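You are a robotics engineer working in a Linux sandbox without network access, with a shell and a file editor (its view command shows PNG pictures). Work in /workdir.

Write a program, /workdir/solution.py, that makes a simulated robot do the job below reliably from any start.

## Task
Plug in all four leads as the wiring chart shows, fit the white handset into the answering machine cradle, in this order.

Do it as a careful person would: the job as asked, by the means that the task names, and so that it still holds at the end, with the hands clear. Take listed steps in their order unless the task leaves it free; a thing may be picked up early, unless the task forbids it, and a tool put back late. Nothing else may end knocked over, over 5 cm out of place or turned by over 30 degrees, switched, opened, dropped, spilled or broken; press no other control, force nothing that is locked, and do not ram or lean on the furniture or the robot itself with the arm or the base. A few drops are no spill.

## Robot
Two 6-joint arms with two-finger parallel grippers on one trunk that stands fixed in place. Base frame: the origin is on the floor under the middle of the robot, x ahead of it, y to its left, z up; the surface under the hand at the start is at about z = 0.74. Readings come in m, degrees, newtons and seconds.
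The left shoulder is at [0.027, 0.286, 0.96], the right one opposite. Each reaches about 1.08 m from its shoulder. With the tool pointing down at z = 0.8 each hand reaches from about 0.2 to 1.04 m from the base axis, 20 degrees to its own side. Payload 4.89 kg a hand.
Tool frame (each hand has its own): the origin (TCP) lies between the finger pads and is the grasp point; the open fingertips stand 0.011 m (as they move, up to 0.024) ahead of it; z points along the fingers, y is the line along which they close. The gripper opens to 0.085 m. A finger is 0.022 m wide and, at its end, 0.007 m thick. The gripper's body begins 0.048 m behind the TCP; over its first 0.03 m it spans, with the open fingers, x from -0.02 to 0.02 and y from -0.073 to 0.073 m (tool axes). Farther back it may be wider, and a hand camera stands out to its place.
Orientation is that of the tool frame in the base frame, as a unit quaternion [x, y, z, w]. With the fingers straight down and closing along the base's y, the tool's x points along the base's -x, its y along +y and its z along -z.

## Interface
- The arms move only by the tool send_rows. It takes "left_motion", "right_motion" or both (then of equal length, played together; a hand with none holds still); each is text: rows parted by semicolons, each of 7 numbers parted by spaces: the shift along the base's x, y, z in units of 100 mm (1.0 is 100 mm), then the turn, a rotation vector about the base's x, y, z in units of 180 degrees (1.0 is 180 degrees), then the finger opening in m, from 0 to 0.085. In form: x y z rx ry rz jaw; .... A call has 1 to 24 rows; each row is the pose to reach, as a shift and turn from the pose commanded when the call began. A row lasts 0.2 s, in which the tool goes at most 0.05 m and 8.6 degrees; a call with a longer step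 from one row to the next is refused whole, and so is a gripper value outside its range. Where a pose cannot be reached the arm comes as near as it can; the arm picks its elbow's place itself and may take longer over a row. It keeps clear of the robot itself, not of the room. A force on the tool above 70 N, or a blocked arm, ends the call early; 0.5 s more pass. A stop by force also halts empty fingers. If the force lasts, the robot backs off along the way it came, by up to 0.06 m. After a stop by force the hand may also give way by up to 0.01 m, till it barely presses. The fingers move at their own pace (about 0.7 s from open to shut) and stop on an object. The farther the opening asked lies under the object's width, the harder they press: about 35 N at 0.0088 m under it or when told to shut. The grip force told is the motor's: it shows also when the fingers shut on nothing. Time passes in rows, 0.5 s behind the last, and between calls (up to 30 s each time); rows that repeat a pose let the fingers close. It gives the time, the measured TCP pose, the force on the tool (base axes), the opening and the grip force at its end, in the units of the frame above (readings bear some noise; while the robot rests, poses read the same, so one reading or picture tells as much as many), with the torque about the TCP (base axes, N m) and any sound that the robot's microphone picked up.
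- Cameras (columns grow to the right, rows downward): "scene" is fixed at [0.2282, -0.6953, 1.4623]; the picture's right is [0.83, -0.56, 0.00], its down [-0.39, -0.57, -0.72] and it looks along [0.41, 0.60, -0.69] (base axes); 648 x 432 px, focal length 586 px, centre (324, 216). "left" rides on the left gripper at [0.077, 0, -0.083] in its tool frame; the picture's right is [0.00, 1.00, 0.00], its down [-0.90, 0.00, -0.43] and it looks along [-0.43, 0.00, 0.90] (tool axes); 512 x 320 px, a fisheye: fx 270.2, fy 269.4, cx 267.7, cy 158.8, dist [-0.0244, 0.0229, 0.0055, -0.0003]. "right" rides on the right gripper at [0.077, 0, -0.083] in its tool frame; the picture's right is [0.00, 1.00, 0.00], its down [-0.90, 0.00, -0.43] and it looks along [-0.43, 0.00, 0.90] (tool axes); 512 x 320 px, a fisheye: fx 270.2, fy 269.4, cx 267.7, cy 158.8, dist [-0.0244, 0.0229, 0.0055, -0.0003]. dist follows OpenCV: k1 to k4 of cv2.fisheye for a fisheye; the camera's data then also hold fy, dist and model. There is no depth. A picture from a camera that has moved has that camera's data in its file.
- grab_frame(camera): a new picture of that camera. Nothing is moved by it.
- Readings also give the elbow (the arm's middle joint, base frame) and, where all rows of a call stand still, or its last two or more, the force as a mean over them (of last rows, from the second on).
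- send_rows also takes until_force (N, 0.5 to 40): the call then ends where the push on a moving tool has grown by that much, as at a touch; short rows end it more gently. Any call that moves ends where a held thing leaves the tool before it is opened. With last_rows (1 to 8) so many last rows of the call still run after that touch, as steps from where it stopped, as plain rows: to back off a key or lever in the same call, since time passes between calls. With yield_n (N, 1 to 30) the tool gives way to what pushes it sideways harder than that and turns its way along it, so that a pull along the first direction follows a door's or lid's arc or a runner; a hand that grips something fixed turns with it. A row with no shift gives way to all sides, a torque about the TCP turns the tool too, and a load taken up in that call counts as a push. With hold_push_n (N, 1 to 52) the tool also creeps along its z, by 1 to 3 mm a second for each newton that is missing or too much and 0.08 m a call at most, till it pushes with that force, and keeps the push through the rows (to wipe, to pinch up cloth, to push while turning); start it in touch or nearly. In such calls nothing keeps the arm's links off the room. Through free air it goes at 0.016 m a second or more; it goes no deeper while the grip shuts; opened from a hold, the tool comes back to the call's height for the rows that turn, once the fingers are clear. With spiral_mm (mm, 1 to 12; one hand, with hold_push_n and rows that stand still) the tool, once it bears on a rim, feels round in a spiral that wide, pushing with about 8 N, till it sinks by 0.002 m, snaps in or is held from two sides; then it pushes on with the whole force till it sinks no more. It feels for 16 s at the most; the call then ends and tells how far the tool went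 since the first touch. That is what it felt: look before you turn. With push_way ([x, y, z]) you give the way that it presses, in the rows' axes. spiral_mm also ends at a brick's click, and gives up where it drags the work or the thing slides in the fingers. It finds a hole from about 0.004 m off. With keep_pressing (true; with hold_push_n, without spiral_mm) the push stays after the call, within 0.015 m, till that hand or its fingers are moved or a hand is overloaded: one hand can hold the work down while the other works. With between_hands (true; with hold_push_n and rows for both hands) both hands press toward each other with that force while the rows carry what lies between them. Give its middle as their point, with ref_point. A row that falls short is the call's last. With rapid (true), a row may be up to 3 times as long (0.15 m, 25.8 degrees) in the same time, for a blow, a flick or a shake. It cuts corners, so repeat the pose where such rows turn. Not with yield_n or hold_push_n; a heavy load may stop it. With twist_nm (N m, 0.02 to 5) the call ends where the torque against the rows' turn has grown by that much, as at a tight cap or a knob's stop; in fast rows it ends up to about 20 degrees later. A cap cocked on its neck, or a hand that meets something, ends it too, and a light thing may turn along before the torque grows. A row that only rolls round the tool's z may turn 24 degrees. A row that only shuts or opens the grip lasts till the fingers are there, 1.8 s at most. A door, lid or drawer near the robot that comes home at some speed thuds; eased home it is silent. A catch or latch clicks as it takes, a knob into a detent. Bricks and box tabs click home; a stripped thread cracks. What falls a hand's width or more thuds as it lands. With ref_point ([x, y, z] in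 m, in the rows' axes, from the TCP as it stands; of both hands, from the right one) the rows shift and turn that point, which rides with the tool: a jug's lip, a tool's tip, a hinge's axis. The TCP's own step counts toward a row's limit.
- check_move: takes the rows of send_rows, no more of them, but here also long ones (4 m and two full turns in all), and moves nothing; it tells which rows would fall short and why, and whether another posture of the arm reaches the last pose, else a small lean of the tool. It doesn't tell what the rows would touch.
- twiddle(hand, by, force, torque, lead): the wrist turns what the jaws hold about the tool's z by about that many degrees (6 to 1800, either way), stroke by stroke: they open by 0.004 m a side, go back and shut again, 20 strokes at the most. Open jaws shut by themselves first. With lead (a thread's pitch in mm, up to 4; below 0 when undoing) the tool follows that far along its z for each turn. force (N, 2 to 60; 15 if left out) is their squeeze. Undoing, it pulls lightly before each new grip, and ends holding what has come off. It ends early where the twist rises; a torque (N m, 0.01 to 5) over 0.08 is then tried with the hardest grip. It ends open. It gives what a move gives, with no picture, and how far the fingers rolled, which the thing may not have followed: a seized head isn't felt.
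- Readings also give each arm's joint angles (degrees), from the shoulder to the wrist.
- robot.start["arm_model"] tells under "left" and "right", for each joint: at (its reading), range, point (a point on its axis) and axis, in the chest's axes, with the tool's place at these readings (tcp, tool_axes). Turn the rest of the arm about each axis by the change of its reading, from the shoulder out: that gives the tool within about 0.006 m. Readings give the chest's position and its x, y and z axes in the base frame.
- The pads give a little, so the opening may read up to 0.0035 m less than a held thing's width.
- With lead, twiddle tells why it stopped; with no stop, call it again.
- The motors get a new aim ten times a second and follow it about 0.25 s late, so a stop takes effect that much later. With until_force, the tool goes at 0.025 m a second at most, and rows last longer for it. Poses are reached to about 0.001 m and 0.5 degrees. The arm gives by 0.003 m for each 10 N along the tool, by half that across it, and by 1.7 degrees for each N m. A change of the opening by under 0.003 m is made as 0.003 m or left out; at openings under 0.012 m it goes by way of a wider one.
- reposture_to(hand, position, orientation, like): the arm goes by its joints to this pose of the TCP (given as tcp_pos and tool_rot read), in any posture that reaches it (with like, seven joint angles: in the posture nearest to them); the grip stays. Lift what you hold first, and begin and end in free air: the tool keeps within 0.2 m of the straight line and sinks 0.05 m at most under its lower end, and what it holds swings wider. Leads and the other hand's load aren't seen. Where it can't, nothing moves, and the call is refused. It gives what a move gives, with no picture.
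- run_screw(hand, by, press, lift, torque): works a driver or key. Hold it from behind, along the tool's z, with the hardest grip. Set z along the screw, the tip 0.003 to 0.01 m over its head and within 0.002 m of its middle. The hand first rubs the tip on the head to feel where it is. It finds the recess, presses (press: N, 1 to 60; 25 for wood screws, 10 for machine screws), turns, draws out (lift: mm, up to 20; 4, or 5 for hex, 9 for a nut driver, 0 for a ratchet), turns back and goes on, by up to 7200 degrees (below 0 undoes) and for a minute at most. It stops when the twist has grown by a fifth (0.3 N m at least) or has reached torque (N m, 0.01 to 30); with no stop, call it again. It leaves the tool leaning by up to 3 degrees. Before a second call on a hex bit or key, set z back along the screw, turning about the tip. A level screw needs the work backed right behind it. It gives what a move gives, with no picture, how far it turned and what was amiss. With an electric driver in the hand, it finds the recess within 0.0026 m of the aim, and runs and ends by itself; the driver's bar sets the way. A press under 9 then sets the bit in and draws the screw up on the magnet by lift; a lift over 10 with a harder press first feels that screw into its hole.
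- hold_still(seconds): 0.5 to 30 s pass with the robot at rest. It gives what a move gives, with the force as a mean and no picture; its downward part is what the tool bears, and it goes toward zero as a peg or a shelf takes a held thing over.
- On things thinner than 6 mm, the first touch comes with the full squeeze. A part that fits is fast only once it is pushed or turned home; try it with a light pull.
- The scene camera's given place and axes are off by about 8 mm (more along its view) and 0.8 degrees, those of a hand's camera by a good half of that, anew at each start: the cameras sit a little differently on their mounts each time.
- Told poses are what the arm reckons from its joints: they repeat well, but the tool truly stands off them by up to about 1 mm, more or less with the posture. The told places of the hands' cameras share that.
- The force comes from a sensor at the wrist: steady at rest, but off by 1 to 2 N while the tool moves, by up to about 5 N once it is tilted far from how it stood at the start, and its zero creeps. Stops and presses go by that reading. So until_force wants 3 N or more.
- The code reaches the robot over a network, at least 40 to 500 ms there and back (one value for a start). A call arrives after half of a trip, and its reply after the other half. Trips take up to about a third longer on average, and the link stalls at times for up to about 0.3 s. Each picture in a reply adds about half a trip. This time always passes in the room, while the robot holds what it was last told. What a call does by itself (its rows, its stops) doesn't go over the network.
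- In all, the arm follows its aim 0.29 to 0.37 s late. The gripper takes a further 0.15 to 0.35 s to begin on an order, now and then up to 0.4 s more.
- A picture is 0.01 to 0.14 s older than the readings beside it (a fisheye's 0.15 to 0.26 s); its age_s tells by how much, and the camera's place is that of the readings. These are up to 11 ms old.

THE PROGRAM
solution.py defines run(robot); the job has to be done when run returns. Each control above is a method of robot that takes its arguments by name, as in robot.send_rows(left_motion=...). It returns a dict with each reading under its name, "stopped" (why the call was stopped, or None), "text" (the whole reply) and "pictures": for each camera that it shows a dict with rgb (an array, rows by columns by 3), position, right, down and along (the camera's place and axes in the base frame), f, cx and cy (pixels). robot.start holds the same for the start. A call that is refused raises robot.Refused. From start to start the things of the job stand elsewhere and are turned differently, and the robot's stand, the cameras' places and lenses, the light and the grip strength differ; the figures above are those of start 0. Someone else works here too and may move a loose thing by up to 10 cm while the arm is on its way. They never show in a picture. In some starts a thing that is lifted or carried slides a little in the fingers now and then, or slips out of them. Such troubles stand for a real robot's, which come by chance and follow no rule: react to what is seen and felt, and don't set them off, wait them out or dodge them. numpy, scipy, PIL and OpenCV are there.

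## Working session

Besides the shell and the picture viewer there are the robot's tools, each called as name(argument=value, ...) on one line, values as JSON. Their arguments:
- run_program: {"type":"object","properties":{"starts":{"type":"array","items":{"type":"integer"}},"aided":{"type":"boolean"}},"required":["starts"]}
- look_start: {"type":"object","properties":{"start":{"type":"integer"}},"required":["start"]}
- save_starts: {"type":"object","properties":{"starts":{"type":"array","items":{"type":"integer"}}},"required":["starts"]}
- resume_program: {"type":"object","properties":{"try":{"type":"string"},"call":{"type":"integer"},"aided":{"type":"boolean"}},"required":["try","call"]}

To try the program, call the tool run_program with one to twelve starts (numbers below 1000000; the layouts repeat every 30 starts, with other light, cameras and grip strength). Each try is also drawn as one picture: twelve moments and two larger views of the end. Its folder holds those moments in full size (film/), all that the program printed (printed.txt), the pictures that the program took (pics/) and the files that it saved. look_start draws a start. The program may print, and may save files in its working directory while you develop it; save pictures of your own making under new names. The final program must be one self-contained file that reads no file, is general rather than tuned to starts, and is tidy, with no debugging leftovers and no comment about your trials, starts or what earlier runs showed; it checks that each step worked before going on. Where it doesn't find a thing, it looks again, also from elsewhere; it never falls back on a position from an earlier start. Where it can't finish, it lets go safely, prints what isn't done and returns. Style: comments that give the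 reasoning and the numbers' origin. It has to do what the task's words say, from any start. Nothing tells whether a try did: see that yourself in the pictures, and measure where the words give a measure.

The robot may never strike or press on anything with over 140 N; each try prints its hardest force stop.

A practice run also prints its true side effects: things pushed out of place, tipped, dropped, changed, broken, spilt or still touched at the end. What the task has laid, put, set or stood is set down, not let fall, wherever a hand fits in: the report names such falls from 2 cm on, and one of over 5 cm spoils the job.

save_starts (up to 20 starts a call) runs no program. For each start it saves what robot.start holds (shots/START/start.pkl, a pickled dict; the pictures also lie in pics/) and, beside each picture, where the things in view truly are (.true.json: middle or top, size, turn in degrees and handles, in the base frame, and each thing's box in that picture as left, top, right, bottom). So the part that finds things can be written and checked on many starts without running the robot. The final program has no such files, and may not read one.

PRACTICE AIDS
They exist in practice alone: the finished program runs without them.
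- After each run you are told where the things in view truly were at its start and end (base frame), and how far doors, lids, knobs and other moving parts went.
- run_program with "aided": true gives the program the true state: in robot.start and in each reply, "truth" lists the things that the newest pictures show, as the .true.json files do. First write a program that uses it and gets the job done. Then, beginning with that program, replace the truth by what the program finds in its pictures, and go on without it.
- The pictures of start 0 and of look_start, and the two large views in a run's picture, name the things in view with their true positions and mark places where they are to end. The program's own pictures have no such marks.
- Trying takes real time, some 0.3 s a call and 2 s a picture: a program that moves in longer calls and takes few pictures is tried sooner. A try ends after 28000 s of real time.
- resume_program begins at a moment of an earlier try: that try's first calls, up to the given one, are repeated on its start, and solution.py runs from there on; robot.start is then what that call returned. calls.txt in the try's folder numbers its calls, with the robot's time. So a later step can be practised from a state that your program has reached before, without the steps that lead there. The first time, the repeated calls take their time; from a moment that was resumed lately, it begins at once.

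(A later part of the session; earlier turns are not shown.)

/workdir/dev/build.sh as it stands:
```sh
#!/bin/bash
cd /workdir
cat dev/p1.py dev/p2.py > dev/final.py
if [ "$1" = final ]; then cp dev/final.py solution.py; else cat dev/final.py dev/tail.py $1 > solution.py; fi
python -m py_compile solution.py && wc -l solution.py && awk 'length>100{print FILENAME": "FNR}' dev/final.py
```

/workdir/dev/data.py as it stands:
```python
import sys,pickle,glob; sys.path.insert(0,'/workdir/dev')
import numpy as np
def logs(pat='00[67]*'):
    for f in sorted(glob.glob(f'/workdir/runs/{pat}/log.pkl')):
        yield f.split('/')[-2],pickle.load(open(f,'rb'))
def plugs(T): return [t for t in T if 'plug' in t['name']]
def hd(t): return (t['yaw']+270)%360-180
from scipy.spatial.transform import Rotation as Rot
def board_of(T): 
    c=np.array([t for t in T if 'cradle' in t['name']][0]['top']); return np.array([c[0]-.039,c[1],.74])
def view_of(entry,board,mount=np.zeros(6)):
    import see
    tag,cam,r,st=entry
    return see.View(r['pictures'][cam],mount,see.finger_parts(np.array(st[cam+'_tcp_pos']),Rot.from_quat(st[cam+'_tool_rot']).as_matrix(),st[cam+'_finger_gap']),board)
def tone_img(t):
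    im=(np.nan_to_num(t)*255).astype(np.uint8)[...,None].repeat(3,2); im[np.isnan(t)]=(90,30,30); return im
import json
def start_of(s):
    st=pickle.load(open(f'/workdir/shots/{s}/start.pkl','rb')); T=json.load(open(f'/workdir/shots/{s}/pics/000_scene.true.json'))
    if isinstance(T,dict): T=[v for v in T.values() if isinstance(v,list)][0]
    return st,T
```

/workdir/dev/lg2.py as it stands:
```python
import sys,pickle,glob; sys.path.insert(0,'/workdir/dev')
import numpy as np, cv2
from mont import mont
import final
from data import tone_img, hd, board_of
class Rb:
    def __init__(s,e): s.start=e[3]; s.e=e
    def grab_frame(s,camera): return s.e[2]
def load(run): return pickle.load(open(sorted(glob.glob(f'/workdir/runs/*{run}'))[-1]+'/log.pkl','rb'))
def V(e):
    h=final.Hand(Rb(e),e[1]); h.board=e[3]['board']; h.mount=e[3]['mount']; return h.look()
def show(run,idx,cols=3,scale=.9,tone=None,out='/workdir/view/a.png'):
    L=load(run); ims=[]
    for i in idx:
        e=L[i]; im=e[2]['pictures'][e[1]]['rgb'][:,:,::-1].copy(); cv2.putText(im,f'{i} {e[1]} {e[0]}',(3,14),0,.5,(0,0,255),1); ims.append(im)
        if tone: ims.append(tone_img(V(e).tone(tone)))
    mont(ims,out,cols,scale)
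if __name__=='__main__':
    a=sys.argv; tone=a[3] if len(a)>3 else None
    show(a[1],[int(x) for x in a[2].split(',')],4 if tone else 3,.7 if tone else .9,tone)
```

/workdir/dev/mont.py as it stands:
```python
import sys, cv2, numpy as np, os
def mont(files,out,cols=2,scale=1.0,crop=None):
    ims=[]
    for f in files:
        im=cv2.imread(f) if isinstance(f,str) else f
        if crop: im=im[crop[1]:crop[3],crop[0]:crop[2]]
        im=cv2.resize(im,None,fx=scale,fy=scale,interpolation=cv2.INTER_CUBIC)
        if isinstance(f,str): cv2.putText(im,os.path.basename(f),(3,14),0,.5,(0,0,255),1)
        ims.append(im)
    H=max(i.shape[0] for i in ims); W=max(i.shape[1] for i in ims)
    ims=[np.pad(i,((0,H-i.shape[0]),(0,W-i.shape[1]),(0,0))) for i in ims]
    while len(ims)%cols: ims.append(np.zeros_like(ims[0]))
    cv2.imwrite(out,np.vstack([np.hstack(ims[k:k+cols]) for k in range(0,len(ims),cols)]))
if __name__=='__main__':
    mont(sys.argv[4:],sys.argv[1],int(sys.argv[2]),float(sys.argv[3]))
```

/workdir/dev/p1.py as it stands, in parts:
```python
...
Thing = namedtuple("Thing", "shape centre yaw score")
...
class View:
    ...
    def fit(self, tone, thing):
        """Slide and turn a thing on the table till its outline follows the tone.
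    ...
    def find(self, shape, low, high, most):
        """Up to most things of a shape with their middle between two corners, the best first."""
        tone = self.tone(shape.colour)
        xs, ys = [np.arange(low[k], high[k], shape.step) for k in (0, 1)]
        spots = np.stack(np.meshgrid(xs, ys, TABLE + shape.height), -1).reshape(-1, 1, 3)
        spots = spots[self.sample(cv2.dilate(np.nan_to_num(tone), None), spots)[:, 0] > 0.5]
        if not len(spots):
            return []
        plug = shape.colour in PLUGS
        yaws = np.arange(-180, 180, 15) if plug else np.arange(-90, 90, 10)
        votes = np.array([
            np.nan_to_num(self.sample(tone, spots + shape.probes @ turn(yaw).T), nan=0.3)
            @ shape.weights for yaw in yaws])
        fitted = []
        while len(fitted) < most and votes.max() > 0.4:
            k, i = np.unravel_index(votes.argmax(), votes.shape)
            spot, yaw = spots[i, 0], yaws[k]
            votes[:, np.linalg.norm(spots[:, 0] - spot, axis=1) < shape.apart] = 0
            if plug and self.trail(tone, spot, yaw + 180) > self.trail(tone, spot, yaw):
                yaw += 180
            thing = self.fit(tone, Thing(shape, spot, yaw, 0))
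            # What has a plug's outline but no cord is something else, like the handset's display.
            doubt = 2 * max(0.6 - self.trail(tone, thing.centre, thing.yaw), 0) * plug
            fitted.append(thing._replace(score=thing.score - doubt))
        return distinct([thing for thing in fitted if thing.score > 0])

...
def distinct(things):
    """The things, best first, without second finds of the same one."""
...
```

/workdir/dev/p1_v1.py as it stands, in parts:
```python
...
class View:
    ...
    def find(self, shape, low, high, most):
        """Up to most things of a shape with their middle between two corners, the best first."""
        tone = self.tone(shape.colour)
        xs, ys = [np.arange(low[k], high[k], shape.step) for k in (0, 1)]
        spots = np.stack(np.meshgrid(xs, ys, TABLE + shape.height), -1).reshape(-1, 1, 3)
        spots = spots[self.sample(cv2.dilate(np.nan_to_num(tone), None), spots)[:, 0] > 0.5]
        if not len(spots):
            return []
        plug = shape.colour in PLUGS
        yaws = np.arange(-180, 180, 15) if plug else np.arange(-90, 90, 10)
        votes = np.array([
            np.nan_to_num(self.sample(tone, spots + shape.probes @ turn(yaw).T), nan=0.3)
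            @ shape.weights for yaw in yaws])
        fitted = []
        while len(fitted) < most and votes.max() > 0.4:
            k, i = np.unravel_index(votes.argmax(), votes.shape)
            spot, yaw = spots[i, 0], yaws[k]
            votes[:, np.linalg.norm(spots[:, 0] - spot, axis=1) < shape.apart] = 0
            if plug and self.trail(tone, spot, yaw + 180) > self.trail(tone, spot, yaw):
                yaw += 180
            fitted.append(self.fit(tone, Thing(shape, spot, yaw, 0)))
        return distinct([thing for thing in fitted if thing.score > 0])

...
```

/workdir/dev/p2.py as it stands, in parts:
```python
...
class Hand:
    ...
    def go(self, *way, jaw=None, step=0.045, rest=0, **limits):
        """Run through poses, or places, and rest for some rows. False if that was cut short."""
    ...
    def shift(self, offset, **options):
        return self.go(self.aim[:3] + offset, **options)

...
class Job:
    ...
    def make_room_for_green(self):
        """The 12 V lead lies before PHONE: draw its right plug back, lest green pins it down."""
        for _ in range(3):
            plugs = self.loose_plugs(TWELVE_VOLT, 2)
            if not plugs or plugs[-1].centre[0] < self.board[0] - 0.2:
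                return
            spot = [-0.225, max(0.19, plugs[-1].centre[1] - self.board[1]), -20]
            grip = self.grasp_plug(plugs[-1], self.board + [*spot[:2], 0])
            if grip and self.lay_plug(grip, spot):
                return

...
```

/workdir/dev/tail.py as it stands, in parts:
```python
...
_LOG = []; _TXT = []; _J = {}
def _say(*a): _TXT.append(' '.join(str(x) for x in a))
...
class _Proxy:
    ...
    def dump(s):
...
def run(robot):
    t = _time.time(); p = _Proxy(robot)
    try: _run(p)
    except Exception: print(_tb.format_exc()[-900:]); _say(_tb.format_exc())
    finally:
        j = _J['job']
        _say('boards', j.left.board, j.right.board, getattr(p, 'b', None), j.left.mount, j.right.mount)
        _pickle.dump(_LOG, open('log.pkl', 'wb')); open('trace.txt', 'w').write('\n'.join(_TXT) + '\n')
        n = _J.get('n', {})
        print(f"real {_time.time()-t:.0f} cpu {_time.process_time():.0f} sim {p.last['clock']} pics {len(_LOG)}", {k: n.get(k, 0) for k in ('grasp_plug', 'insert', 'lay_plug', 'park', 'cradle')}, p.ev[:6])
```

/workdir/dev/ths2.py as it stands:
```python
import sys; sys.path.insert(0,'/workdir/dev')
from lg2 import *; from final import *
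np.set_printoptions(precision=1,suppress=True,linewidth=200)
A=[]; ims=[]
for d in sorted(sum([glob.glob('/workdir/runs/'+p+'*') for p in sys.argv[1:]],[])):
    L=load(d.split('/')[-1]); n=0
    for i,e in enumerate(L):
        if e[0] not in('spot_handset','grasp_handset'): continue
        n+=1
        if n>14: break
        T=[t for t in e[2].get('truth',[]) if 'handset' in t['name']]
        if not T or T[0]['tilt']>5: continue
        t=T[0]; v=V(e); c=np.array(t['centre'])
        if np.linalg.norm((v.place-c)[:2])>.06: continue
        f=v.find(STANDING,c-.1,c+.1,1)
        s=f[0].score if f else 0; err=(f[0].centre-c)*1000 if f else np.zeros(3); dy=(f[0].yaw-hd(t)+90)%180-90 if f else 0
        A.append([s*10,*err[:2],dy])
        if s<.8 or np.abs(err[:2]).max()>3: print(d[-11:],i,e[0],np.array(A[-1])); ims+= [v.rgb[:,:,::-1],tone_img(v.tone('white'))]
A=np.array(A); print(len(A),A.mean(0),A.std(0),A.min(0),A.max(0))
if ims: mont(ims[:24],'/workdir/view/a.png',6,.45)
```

run_program(starts=[88,118,148,178,208,238], aided=true)

```text
start 88: the program ran to its end; ended at 548 s after 283 calls; force stops 0; side effects: none; picture: runs/015_start88/film.png
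truly, at the start (base frame, m): grey lead middle [0.601, 0.52, 0.743]; grey plug middle [0.711, 0.514, 0.746], turned -112.0 degrees; grey plug middle [0.684, 0.447, 0.746], turned -112.0 degrees; green lead middle [0.609, 0.042, 0.744]; green plug middle [0.703, 0.102, 0.746], turned -75.0 degrees; green plug middle [0.717, 0.031, 0.746], turned -77.0 degrees; black lead middle [0.561, 0.234, 0.743]; black plug middle [0.669, 0.22, 0.746], turned -117.0 degrees; black plug middle [0.637, 0.156, 0.746], turned -117.0 degrees; black lead middle [0.516, 0.004, 0.742]; black plug middle [0.622, -0.018, 0.747], turned -126.0 degrees; black plug middle [0.585, -0.081, 0.746], turned -122.0 degrees; white handset middle [0.752, -0.192, 0.814], turned -112.0 degrees; answering machine cradle top [0.836, 0.056, 0.824], turned -90.0 degrees
truly, at the end (base frame, m): grey lead middle [0.685, 0.383, 0.766]; grey plug middle [0.784, 0.445, 0.788], turned -90.0 degrees; grey plug middle [0.784, 0.321, 0.788], turned -90.0 degrees; green lead middle [0.692, 0.155, 0.765]; green plug middle [0.784, 0.25, 0.788], turned -90.0 degrees; green plug middle [0.784, 0.068, 0.788], turned -90.0 degrees; black lead middle [0.721, 0.036, 0.78]; black plug middle [0.782, 0.18, 0.788], turned -90.0 degrees; black plug middle [0.782, -0.109, 0.788], turned -91.0 degrees; black lead middle [0.692, -0.092, 0.766]; black plug middle [0.782, 0.004, 0.788], turned -90.0 degrees; black plug middle [0.782, -0.179, 0.788], turned -90.0 degrees; white handset middle [0.836, 0.055, 0.898], turned -90.0 degrees; answering machine cradle top [0.836, 0.056, 0.824], turned -90.0 degrees
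All leads and the handset are in.
real 654 cpu 17 sim 548.1 pics 76 {'grasp_plug': 9, 'insert': 8, 'lay_plug': 1, 'park': 1, 'cradle': 1} []

start 118: the program ran to its end; ended at 568 s after 302 calls; force stops 0; side effects: none; picture: runs/015_start118/film.png
truly, at the start (base frame, m): grey lead middle [0.601, 0.52, 0.743]; grey plug middle [0.711, 0.514, 0.746], turned -112.0 degrees; grey plug middle [0.684, 0.447, 0.746], turned -112.0 degrees; green lead middle [0.609, 0.042, 0.744]; green plug middle [0.703, 0.102, 0.746], turned -75.0 degrees; green plug middle [0.717, 0.031, 0.746], turned -77.0 degrees; black lead middle [0.561, 0.234, 0.743]; black plug middle [0.669, 0.22, 0.746], turned -117.0 degrees; black plug middle [0.637, 0.156, 0.746], turned -117.0 degrees; black lead middle [0.516, 0.004, 0.742]; black plug middle [0.622, -0.018, 0.747], turned -126.0 degrees; black plug middle [0.585, -0.081, 0.746], turned -122.0 degrees; white handset middle [0.752, -0.192, 0.814], turned -112.0 degrees; answering machine cradle top [0.836, 0.056, 0.824], turned -90.0 degrees
truly, at the end (base frame, m): grey lead middle [0.685, 0.383, 0.766]; grey plug middle [0.784, 0.446, 0.788], turned -90.0 degrees; grey plug middle [0.784, 0.321, 0.788], turned -90.0 degrees; green lead middle [0.692, 0.153, 0.764]; green plug middle [0.784, 0.25, 0.788], turned -89.0 degrees; green plug middle [0.784, 0.067, 0.788], turned -90.0 degrees; black lead middle [0.721, 0.036, 0.779]; black plug middle [0.782, 0.181, 0.788], turned -90.0 degrees; black plug middle [0.782, -0.109, 0.788], turned -91.0 degrees; black lead middle [0.692, -0.092, 0.764]; black plug middle [0.782, 0.004, 0.788], turned -90.0 degrees; black plug middle [0.782, -0.179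, 0.788], turned -90.0 degrees; white handset middle [0.836, 0.055, 0.898], turned -90.0 degrees; answering machine cradle top [0.836, 0.056, 0.824], turned -90.0 degrees
All leads and the handset are in.
real 694 cpu 18 sim 567.5 pics 77 {'grasp_plug': 10, 'insert': 9, 'lay_plug': 2, 'park': 1, 'cradle': 1} []

start 148: the program ran to its end; ended at 517 s after 277 calls; force stops 0; side effects: none; picture: runs/015_start148/film.png
truly, at the start (base frame, m): grey lead middle [0.601, 0.52, 0.743]; grey plug middle [0.711, 0.514, 0.746], turned -112.0 degrees; grey plug middle [0.684, 0.447, 0.746], turned -112.0 degrees; green lead middle [0.609, 0.042, 0.744]; green plug middle [0.703, 0.102, 0.746], turned -75.0 degrees; green plug middle [0.717, 0.031, 0.746], turned -77.0 degrees; black lead middle [0.561, 0.234, 0.743]; black plug middle [0.669, 0.22, 0.746], turned -117.0 degrees; black plug middle [0.637, 0.156, 0.746], turned -117.0 degrees; black lead middle [0.516, 0.004, 0.742]; black plug middle [0.622, -0.018, 0.747], turned -126.0 degrees; black plug middle [0.585, -0.081, 0.746], turned -122.0 degrees; white handset middle [0.752, -0.192, 0.814], turned -112.0 degrees; answering machine cradle top [0.836, 0.056, 0.824], turned -90.0 degrees
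truly, at the end (base frame, m): grey lead middle [0.685, 0.383, 0.765]; grey plug middle [0.784, 0.446, 0.788], turned -90.0 degrees; grey plug middle [0.784, 0.321, 0.788], turned -90.0 degrees; green lead middle [0.692, 0.155, 0.765]; green plug middle [0.784, 0.25, 0.788], turned -90.0 degrees; green plug middle [0.784, 0.067, 0.788], turned -90.0 degrees; black lead middle [0.721, 0.036, 0.78]; black plug middle [0.782, 0.18, 0.788], turned -90.0 degrees; black plug middle [0.782, -0.109, 0.788], turned -91.0 degrees; black lead middle [0.692, -0.092, 0.765]; black plug middle [0.782, 0.004, 0.788], turned -90.0 degrees; black plug middle [0.782, -0.179, 0.788], turned -90.0 degrees; white handset middle [0.836, 0.055, 0.898], turned -90.0 degrees; answering machine cradle top [0.836, 0.056, 0.824], turned -90.0 degrees
All leads and the handset are in.
real 630 cpu 17 sim 517.4 pics 73 {'grasp_plug': 9, 'insert': 8, 'lay_plug': 1, 'park': 1, 'cradle': 1} []

start 178: the program ran to its end; ended at 556 s after 308 calls; force stops 0; side effects: none; picture: runs/015_start178/film.png
truly, at the start (base frame, m): grey lead middle [0.601, 0.52, 0.743]; grey plug middle [0.711, 0.514, 0.746], turned -112.0 degrees; grey plug middle [0.684, 0.447, 0.746], turned -112.0 degrees; green lead middle [0.609, 0.042, 0.744]; green plug middle [0.703, 0.102, 0.746], turned -75.0 degrees; green plug middle [0.717, 0.031, 0.746], turned -77.0 degrees; black lead middle [0.561, 0.234, 0.743]; black plug middle [0.669, 0.22, 0.746], turned -117.0 degrees; black plug middle [0.637, 0.156, 0.746], turned -117.0 degrees; black lead middle [0.516, 0.004, 0.742]; black plug middle [0.622, -0.018, 0.747], turned -126.0 degrees; black plug middle [0.585, -0.081, 0.746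], turned -122.0 degrees; white handset middle [0.752, -0.192, 0.814], turned -112.0 degrees; answering machine cradle top [0.836, 0.056, 0.824], turned -90.0 degrees
truly, at the end (base frame, m): grey lead middle [0.685, 0.383, 0.765]; grey plug middle [0.784, 0.446, 0.788], turned -90.0 degrees; grey plug middle [0.783, 0.321, 0.788], turned -90.0 degrees; green lead middle [0.692, 0.155, 0.765]; green plug middle [0.784, 0.251, 0.788], turned -90.0 degrees; green plug middle [0.784, 0.067, 0.788], turned -90.0 degrees; black lead middle [0.721, 0.036, 0.78]; black plug middle [0.782, 0.181, 0.788], turned -91.0 degrees; black plug middle [0.782, -0.109, 0.788], turned -91.0 degrees; black lead middle [0.692, -0.092, 0.765]; black plug middle [0.782, 0.004, 0.788], turned -90.0 degrees; black plug middle [0.782, -0.179, 0.787], turned -90.0 degrees; white handset middle [0.835, 0.055, 0.898], turned -90.0 degrees; answering machine cradle top [0.836, 0.056, 0.824], turned -90.0 degrees
All leads and the handset are in.
real 662 cpu 20 sim 555.7 pics 85 {'grasp_plug': 9, 'insert': 8, 'lay_plug': 1, 'park': 1, 'cradle': 2} ['275:cradle:stopped in row 5 (right hand): the held thing left the tool']

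start 208: the program ran to its end; ended at 634 s after 271 calls; force stops 0; side effects: none; picture: runs/015_start208/film.png
truly, at the start (base frame, m): grey lead middle [0.601, 0.52, 0.743]; grey plug middle [0.711, 0.514, 0.746], turned -112.0 degrees; grey plug middle [0.684, 0.447, 0.746], turned -112.0 degrees; green lead middle [0.609, 0.042, 0.744]; green plug middle [0.703, 0.102, 0.746], turned -75.0 degrees; green plug middle [0.717, 0.031, 0.746], turned -77.0 degrees; black lead middle [0.561, 0.234, 0.743]; black plug middle [0.669, 0.22, 0.746], turned -117.0 degrees; black plug middle [0.637, 0.156, 0.746], turned -117.0 degrees; black lead middle [0.516, 0.004, 0.742]; black plug middle [0.622, -0.018, 0.747], turned -126.0 degrees; black plug middle [0.585, -0.081, 0.746], turned -122.0 degrees; white handset middle [0.752, -0.192, 0.814], turned -112.0 degrees; answering machine cradle top [0.836, 0.056, 0.824], turned -90.0 degrees
truly, at the end (base frame, m): grey lead middle [0.685, 0.383, 0.766]; grey plug middle [0.784, 0.446, 0.788], turned -90.0 degrees; grey plug middle [0.784, 0.32, 0.788], turned -90.0 degrees; green lead middle [0.692, 0.155, 0.765]; green plug middle [0.784, 0.25, 0.788], turned -90.0 degrees; green plug middle [0.784, 0.067, 0.788], turned -90.0 degrees; black lead middle [0.721, 0.036, 0.78]; black plug middle [0.782, 0.181, 0.788], turned -90.0 degrees; black plug middle [0.782, -0.109, 0.788], turned -91.0 degrees; black lead middle [0.692, -0.092, 0.765]; black plug middle [0.782, 0.004, 0.788], turned -90.0 degrees; black plug middle [0.782, -0.179, 0.788], turned -90.0 degrees; white handset middle [0.836, 0.056, 0.898], turned -90.0 degrees; answering machine cradle top [0.836, 0.056,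 0.824], turned -90.0 degrees
All leads and the handset are in.
real 703 cpu 16 sim 633.3 pics 70 {'grasp_plug': 9, 'insert': 8, 'lay_plug': 1, 'park': 1, 'cradle': 1} []

start 238: the program ran to its end; ended at 612 s after 272 calls; force stops 0; side effects: none; picture: runs/015_start238/film.png
truly, at the start (base frame, m): grey lead middle [0.601, 0.52, 0.743]; grey plug middle [0.711, 0.514, 0.746], turned -112.0 degrees; grey plug middle [0.684, 0.447, 0.746], turned -112.0 degrees; green lead middle [0.609, 0.042, 0.744]; green plug middle [0.703, 0.102, 0.746], turned -75.0 degrees; green plug middle [0.717, 0.031, 0.746], turned -77.0 degrees; black lead middle [0.561, 0.234, 0.743]; black plug middle [0.669, 0.22, 0.746], turned -117.0 degrees; black plug middle [0.637, 0.156, 0.746], turned -117.0 degrees; black lead middle [0.516, 0.004, 0.742]; black plug middle [0.622, -0.018, 0.747], turned -126.0 degrees; black plug middle [0.585, -0.081, 0.746], turned -122.0 degrees; white handset middle [0.752, -0.192, 0.814], turned -112.0 degrees; answering machine cradle top [0.836, 0.056, 0.824], turned -90.0 degrees
truly, at the end (base frame, m): grey lead middle [0.685, 0.383, 0.765]; grey plug middle [0.784, 0.446, 0.788], turned -90.0 degrees; grey plug middle [0.784, 0.321, 0.788], turned -90.0 degrees; green lead middle [0.692, 0.155, 0.765]; green plug middle [0.784, 0.25, 0.788], turned -90.0 degrees; green plug middle [0.784, 0.067, 0.788], turned -90.0 degrees; black lead middle [0.721, 0.036, 0.78]; black plug middle [0.782, 0.181, 0.788], turned -90.0 degrees; black plug middle [0.782, -0.109, 0.788], turned -91.0 degrees; black lead middle [0.692, -0.092, 0.766]; black plug middle [0.782, 0.004, 0.788], turned -90.0 degrees; black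 plug middle [0.782, -0.179, 0.788], turned -90.0 degrees; white handset middle [0.836, 0.055, 0.898], turned -90.0 degrees; answering machine cradle top [0.836, 0.056, 0.824], turned -90.0 degrees
All leads and the handset are in.
real 695 cpu 16 sim 611.6 pics 70 {'grasp_plug': 9, 'insert': 8, 'lay_plug': 1, 'park': 1, 'cradle': 1} []
```

```bash
cd /workdir && python dev/ins.py 015; grep -B14 -A3 "<< insert False" runs/015_start118/trace.txt | grep -v "<< find" | cut -c1-170; grep -E "<< (loose_plugs|find_handset)|pic[0-9]+ loose" runs/015_start88/trace.txt | cut -c1-120 | tr '\n' ' ' | sed 's/<< /\n/g; s/ \+c[0-9]* pic/ p/g; s/ loose_plugs//g'; sed -n '/c275 /,$p' runs/015_start178/trace.txt | grep -E "whi|<< (find_handset|cradle|ready|spot)" | head -12
```

```text
start118 left TEL False [11.1  0.7  0.2  0.4  0.4  1.  10.   3. ]
x y dz_inhand z_at_socket boardz yaw tilt pushes
0 24 [9.3 0.3 0.3 0.8 0.3 0.1 0.3 3. ] [0.8 0.6 0.3 0.6 0.5 0.4 0.8 0.2] [ 7.4 -0.7 -0.2 -0.3 -0.3 -1.   0.   2. ] [10.8  1.6  0.9  2.2  1.2  1.   3.   3. ]
1 24 [ 6.7  0.2 -0.1  0.3  0.5 -0.2  0.2  2.9] [1.  0.5 0.4 0.6 0.5 0.4 0.6 0.3] [ 4.9 -0.6 -0.8 -1.3 -0.3 -1.   0.   2. ] [8.6 1.3 0.6 1.3 1.2 0.  2.  3. ]
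<< grasp_plug Grip(tw0,h0.0214,True)
    c154 t261.5 l carry_plug [-0.0706 -0.0203  0.8002] -38 15 F [-0.1, -0.4, 0.6] gap 0.0154 
<< carry_plug True
    c155 t264.8 l carry_plug [-0.0584  0.0125  0.8298] 0 15 F [-0.1, -0.6, 0.7] gap 0.0154 
<< carry_plug True
>> insert [Grip(tw0,h0.0214,True),TEL,0]
    c156 t266.1 l insert [-0.0525  0.012   0.8102] -0 15 F [0.3, 0.2, 1.0] gap 0.0154 
    c157 pic45 insert
      T grn(-0.013,0.194,0.788,0,90) grn(-0.043,0.012,0.789,1,100) bla(-0.132,0.020,0.752,-62,94) bla(-0.211,-0.132,0.746,-67,90)
    c158 t267.2 l insert [-0.0381  0.0125  0.8096] -0 15 F [0.0, -0.2, 0.7] gap 0.0154 
    c159 t268.6 l push [-0.034   0.0118  0.809 ] -0 15 F [-1.0, -0.5, 0.2] gap 0.0154 ['stopped in row 4 (left hand): FORCE']
    c160 t270.3 l push [-0.0276  0.0121  0.8081] 0 14 F [8.3, -0.8, 0.5] gap 0.0154 ['stopped in row 5 (left hand): FORCE']
    c161 t272.2 l push [-0.0204  0.0119  0.8094] 0 11 F [5.6, -1.3, 2.0] gap 0.0147 ['stopped in row 6 (left hand): FORCE']
    c162 t273.8 l push [-0.0577  0.0122  0.8083] -0 11 F [0.7, -0.6, 0.5] gap 0.0147 
<< insert False
<< free_spot [-0.06,0.024,0]
>> lay_plug [Grip(tw0,h0.0214,True),[-0.06,0.024,0]]
    c163 t275.2 l carry_plug [-0.0608  0.0243  0.8088] -0 15 F [0.4, -0.5, 0.3] gap 0.0147 

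find_handset stand(-0.0439,-0.2469,-22,s0.99) 
find_handset stand(-0.1200,-0.4599,-0,s0.99) p24 p25 p26 p27 
loose_plugs [grey(-0.0850,0.4577,-22,s0.92),grey(-0.1128,0.3919,-21,s0.91)] p31 p32 p33 p34 
loose_plugs [grey(-0.0782,0.4460,43,s0.72)] p38 
loose_plugs [black(-0.1248,0.1636,-27,s0.98),black(-0.1576,0.0996,-27,s0.97)] p41 
loose_plugs [green(-0.0935,0.0450,15,s0.97),green(-0.0791,-0.0261,12,s0.96)] p45 
loose_plugs [green(-0.0620,-0.0263,-38,s0.98)] p49 
loose_plugs [black(-0.0973,0.0218,-48,s0.96),black(-0.2089,-0.1312,-69,s0.97)] p53 
loose_plugs [black(-0.1842,-0.1112,31,s0.97)] p57 
loose_plugs [black(-0.1483,0.1799,-53,s0.98),black(-0.2130,0.1739,-42,s0.97)] p61 
loose_plugs [black(-0.1886,0.0446,88,s0.95)] 
find_handset stand(-0.1197,-0.4599,-0,s1.00)       T whi(-0.103,-0.447,0.814,1,0)
<< cradle False
<< spot_handset stand(-0.1016,-0.4470,0,s0.97)
<< spot_handset stand(-0.1013,-0.4467,0,s0.98)
<< find_handset stand(-0.1013,-0.4467,0,s0.98)
<< ready_handset stand(-0.1013,-0.4467,0,s0.98)
      T whi(-0.057,-0.001,0.941,1,0)
      T whi(0.038,-0.001,0.942,0,0)
      T whi(0.039,-0.001,0.898,0,0)
      T whi(0.038,-0.001,0.898,0,0)
<< cradle True
```

```bash
cd /workdir && grep -A1 -E "pic(24|25|26|27|28|29|31|32|33|34|35|36) " runs/015_start88/trace.txt | grep -E "find|T " | cut -c1-150; python dev/lg2.py 015_start88 24,31,35,36 grey
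```

```text
<< find [grey(-0.1128,0.3919,-21,s0.91),grey(-0.0860,0.4592,-21,s0.61),grey(-0.1555,0.4082,160,s0.13)]
<< find [grey(-0.1142,0.3932,-20,s0.31)]
<< find [grey(-0.1131,0.3925,-21,s0.55),grey(-0.0853,0.4594,-20,s0.06)]
<< find [grey(-0.0850,0.4577,-22,s0.92),grey(-0.1122,0.3900,-23,s0.88)]
<< find [grey(-0.1122,0.3914,-22,s0.93)]
<< find [grey(-0.1110,0.3911,-22,s0.85)]
      T gre(-0.080,0.450,0.746,47,90) gre(-0.013,0.265,0.788,0,90)
<< find []
<< find []
<< find [grey(-0.0782,0.4460,43,s0.72)]
<< find [grey(-0.0800,0.4478,47,s0.91)]
<< find [grey(-0.0786,0.4491,47,s0.91)]
```

View /workdir/view/a.png

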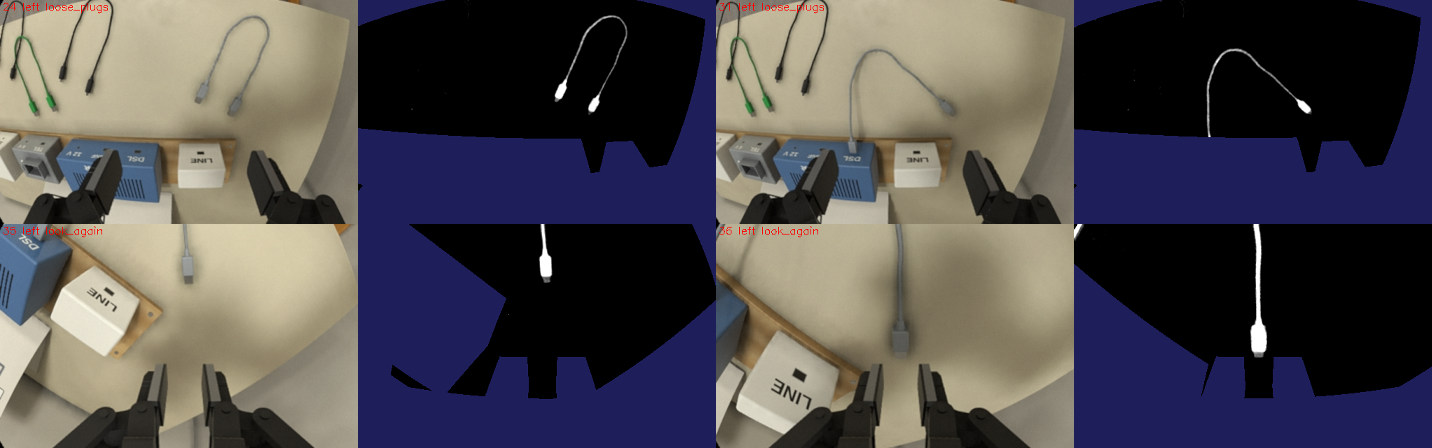

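```bash
cd /workdir && python - <<'EOF'
p1=open('dev/p1.py').read()
a=p1.index("            thing = self.fit(tone, Thing(shape, spot, yaw, 0))"); b=p1.index("        return distinct([thing for thing in fitted")
p1=p1[:a]+"            fitted.append(self.fit(tone, Thing(shape, spot, yaw, 0)))\n"+p1[b:]
open('dev/p1.py','w').write(p1)
EOF
dev/build.sh; python dev/tfp.py '01[235]' | cut -c1-600
```

```text
1170 solution.pyTraceback (most recent call last):
  File "/workdir/dev/tfp.py", line 6, in <module>
    L=load(d.split('/')[-1]); n=0
  File "/workdir/dev/lg2.py", line 9, in load
    def load(run): return pickle.load(open(sorted(glob.glob(f'/workdir/runs/*{run}'))[-1]+'/log.pkl','rb'))
                                      ~~~~^^^^^^^^^^^^^^^^^^^^^^^^^^^^^^^^^^^^^^^^^^^^^^^^^^^^^^^^^^^^^^^^
FileNotFoundError: [Errno 2] No such file or directory: '/workdir/runs/012_start71/log.pkl'
```

```bash
cd /workdir && sed -i "s#^    L=load(d.split('/')\[-1\]); n=0#    if not glob.glob(d+'/log.pkl'): continue\n    L=load(d.split('/')[-1]); n=0#" dev/tfp.py dev/ths2.py && python dev/tfp.py '01[235]' | cut -c1-500
```

```text
('black', False) 36 [(0.96, 0.21, '93', 31), (0.94, 0.22, '88', 26), (0.94, 0.21, '89', 34), (0.77, 0.89, '92', 32), (0.7, 0.48, '72', 41), (0.69, 0.54, '89', 49), (0.68, 1.0, '78', 39), (0.65, 0.41, '38', 43), (0.63, 0.41, '08', 51), (0.62, 1.0, '96', 26), (0.62, 0.91, '75', 28), (0.62, 0.78, '75', 43), (0.61, 0.99, '78', 32), (0.61, 0.81, '93', 32), (0.61, 0.75, '88', 27), (0.61, 0.55, '78', 22), (0.6, 1.0, '78', 25), (0.6, 1.0, '48', 35), (0.6, 0.73, '48', 27), (0.6, 0.43, '90', 49), (0.59, 1
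('black', True) 589 [(0.93, 0.44, '93', 30), (0.98, 0.58, '96', 33), (0.98, 0.59, '96', 33), (0.97, 0.59, '96', 33), (0.98, 0.59, '96', 37), (0.97, 0.6, '93', 51)]
('green', False) 6 [(0.73, 0.27, '92', 39), (0.7, 0.29, '78', 30), (0.64, 0.35, '48', 38), (0.61, 0.32, '84', 37), (0.59, 0.23, '92', 36), (0.55, 0.38, '89', 37)]
('green', True) 162 [(0.92, 0.32, '78', 39), (0.93, 0.38, '96', 30), (0.93, 0.38, '78', 25), (0.93, 0.4, '78', 32), (0.94, 0.41, '93', 32), (0.95, 0.43, '96', 37)]
('grey', False) 4 [(0.59, 0.53, '94', 22), (0.59, 0.44, '74', 22), (0.54, 0.55, '73', 26), (0.51, 0.53, '81', 23)]
('grey', True) 111 [(0.81, 0.21, '78', 26), (0.79, 0.21, '88', 33), (0.84, 0.22, '48', 26), (0.76, 0.25, '88', 26), (0.82, 0.26, '78', 33), (0.84, 0.3, '18', 26)]
```

View /workdir/view/a.png

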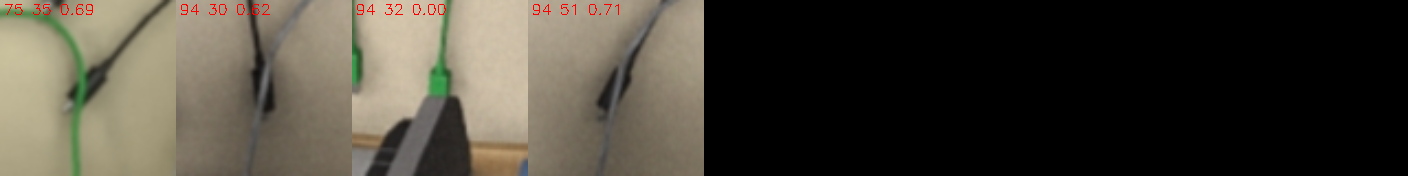

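```bash
cd /workdir && cat > dev/hook_drop.py <<'EOF'

_carry = Job.carry_plug
def _drop_carry(self, grip, spots, height):
    if 'rng' not in _J: _J['rng'] = np.random.default_rng(int(abs(self.right.board.sum() * 1e9)) % 2**31); _J['drops'] = 0
    rng, hand = _J['rng'], self.hand
    if spots and grip.true and _J['drops'] < 4 and rng.random() < 0.3:
        _J['drops'] += 1
        x, y, yaw = spots[0]; now = np.r_[hand.aim[:2] - hand.board[:2], hand.aim[3]]; f = rng.random()
        _carry(self, grip, [now + f * (np.array([x, y, yaw]) - now)], height)
        _say('DROP'); hand.go(jaw=0.03, rest=1); hand.shift([0, 0, 0.02]); hand.go(jaw=0, rest=1)
        return False
    return _carry(self, grip, spots, height)
Job.carry_plug = _drop_carry
EOF
python - <<'EOF'
t=open('/workdir/dev/tail.py').read()
# keep the log under the size that survives: JPEG-free but drop pictures beyond the first 110
t=t.replace("_pickle.dump(_LOG, open('log.pkl', 'wb'))","_pickle.dump(_LOG[:170], open('log.pkl', 'wb'))")
open('/workdir/dev/tail.py','w').write(t)
EOF
dev/build.sh dev/hook_drop.py; df -h /workdir | tail -1
```

```text
1183 solution.py
/dev/vda        252G  3.2G   79G   4% /
```

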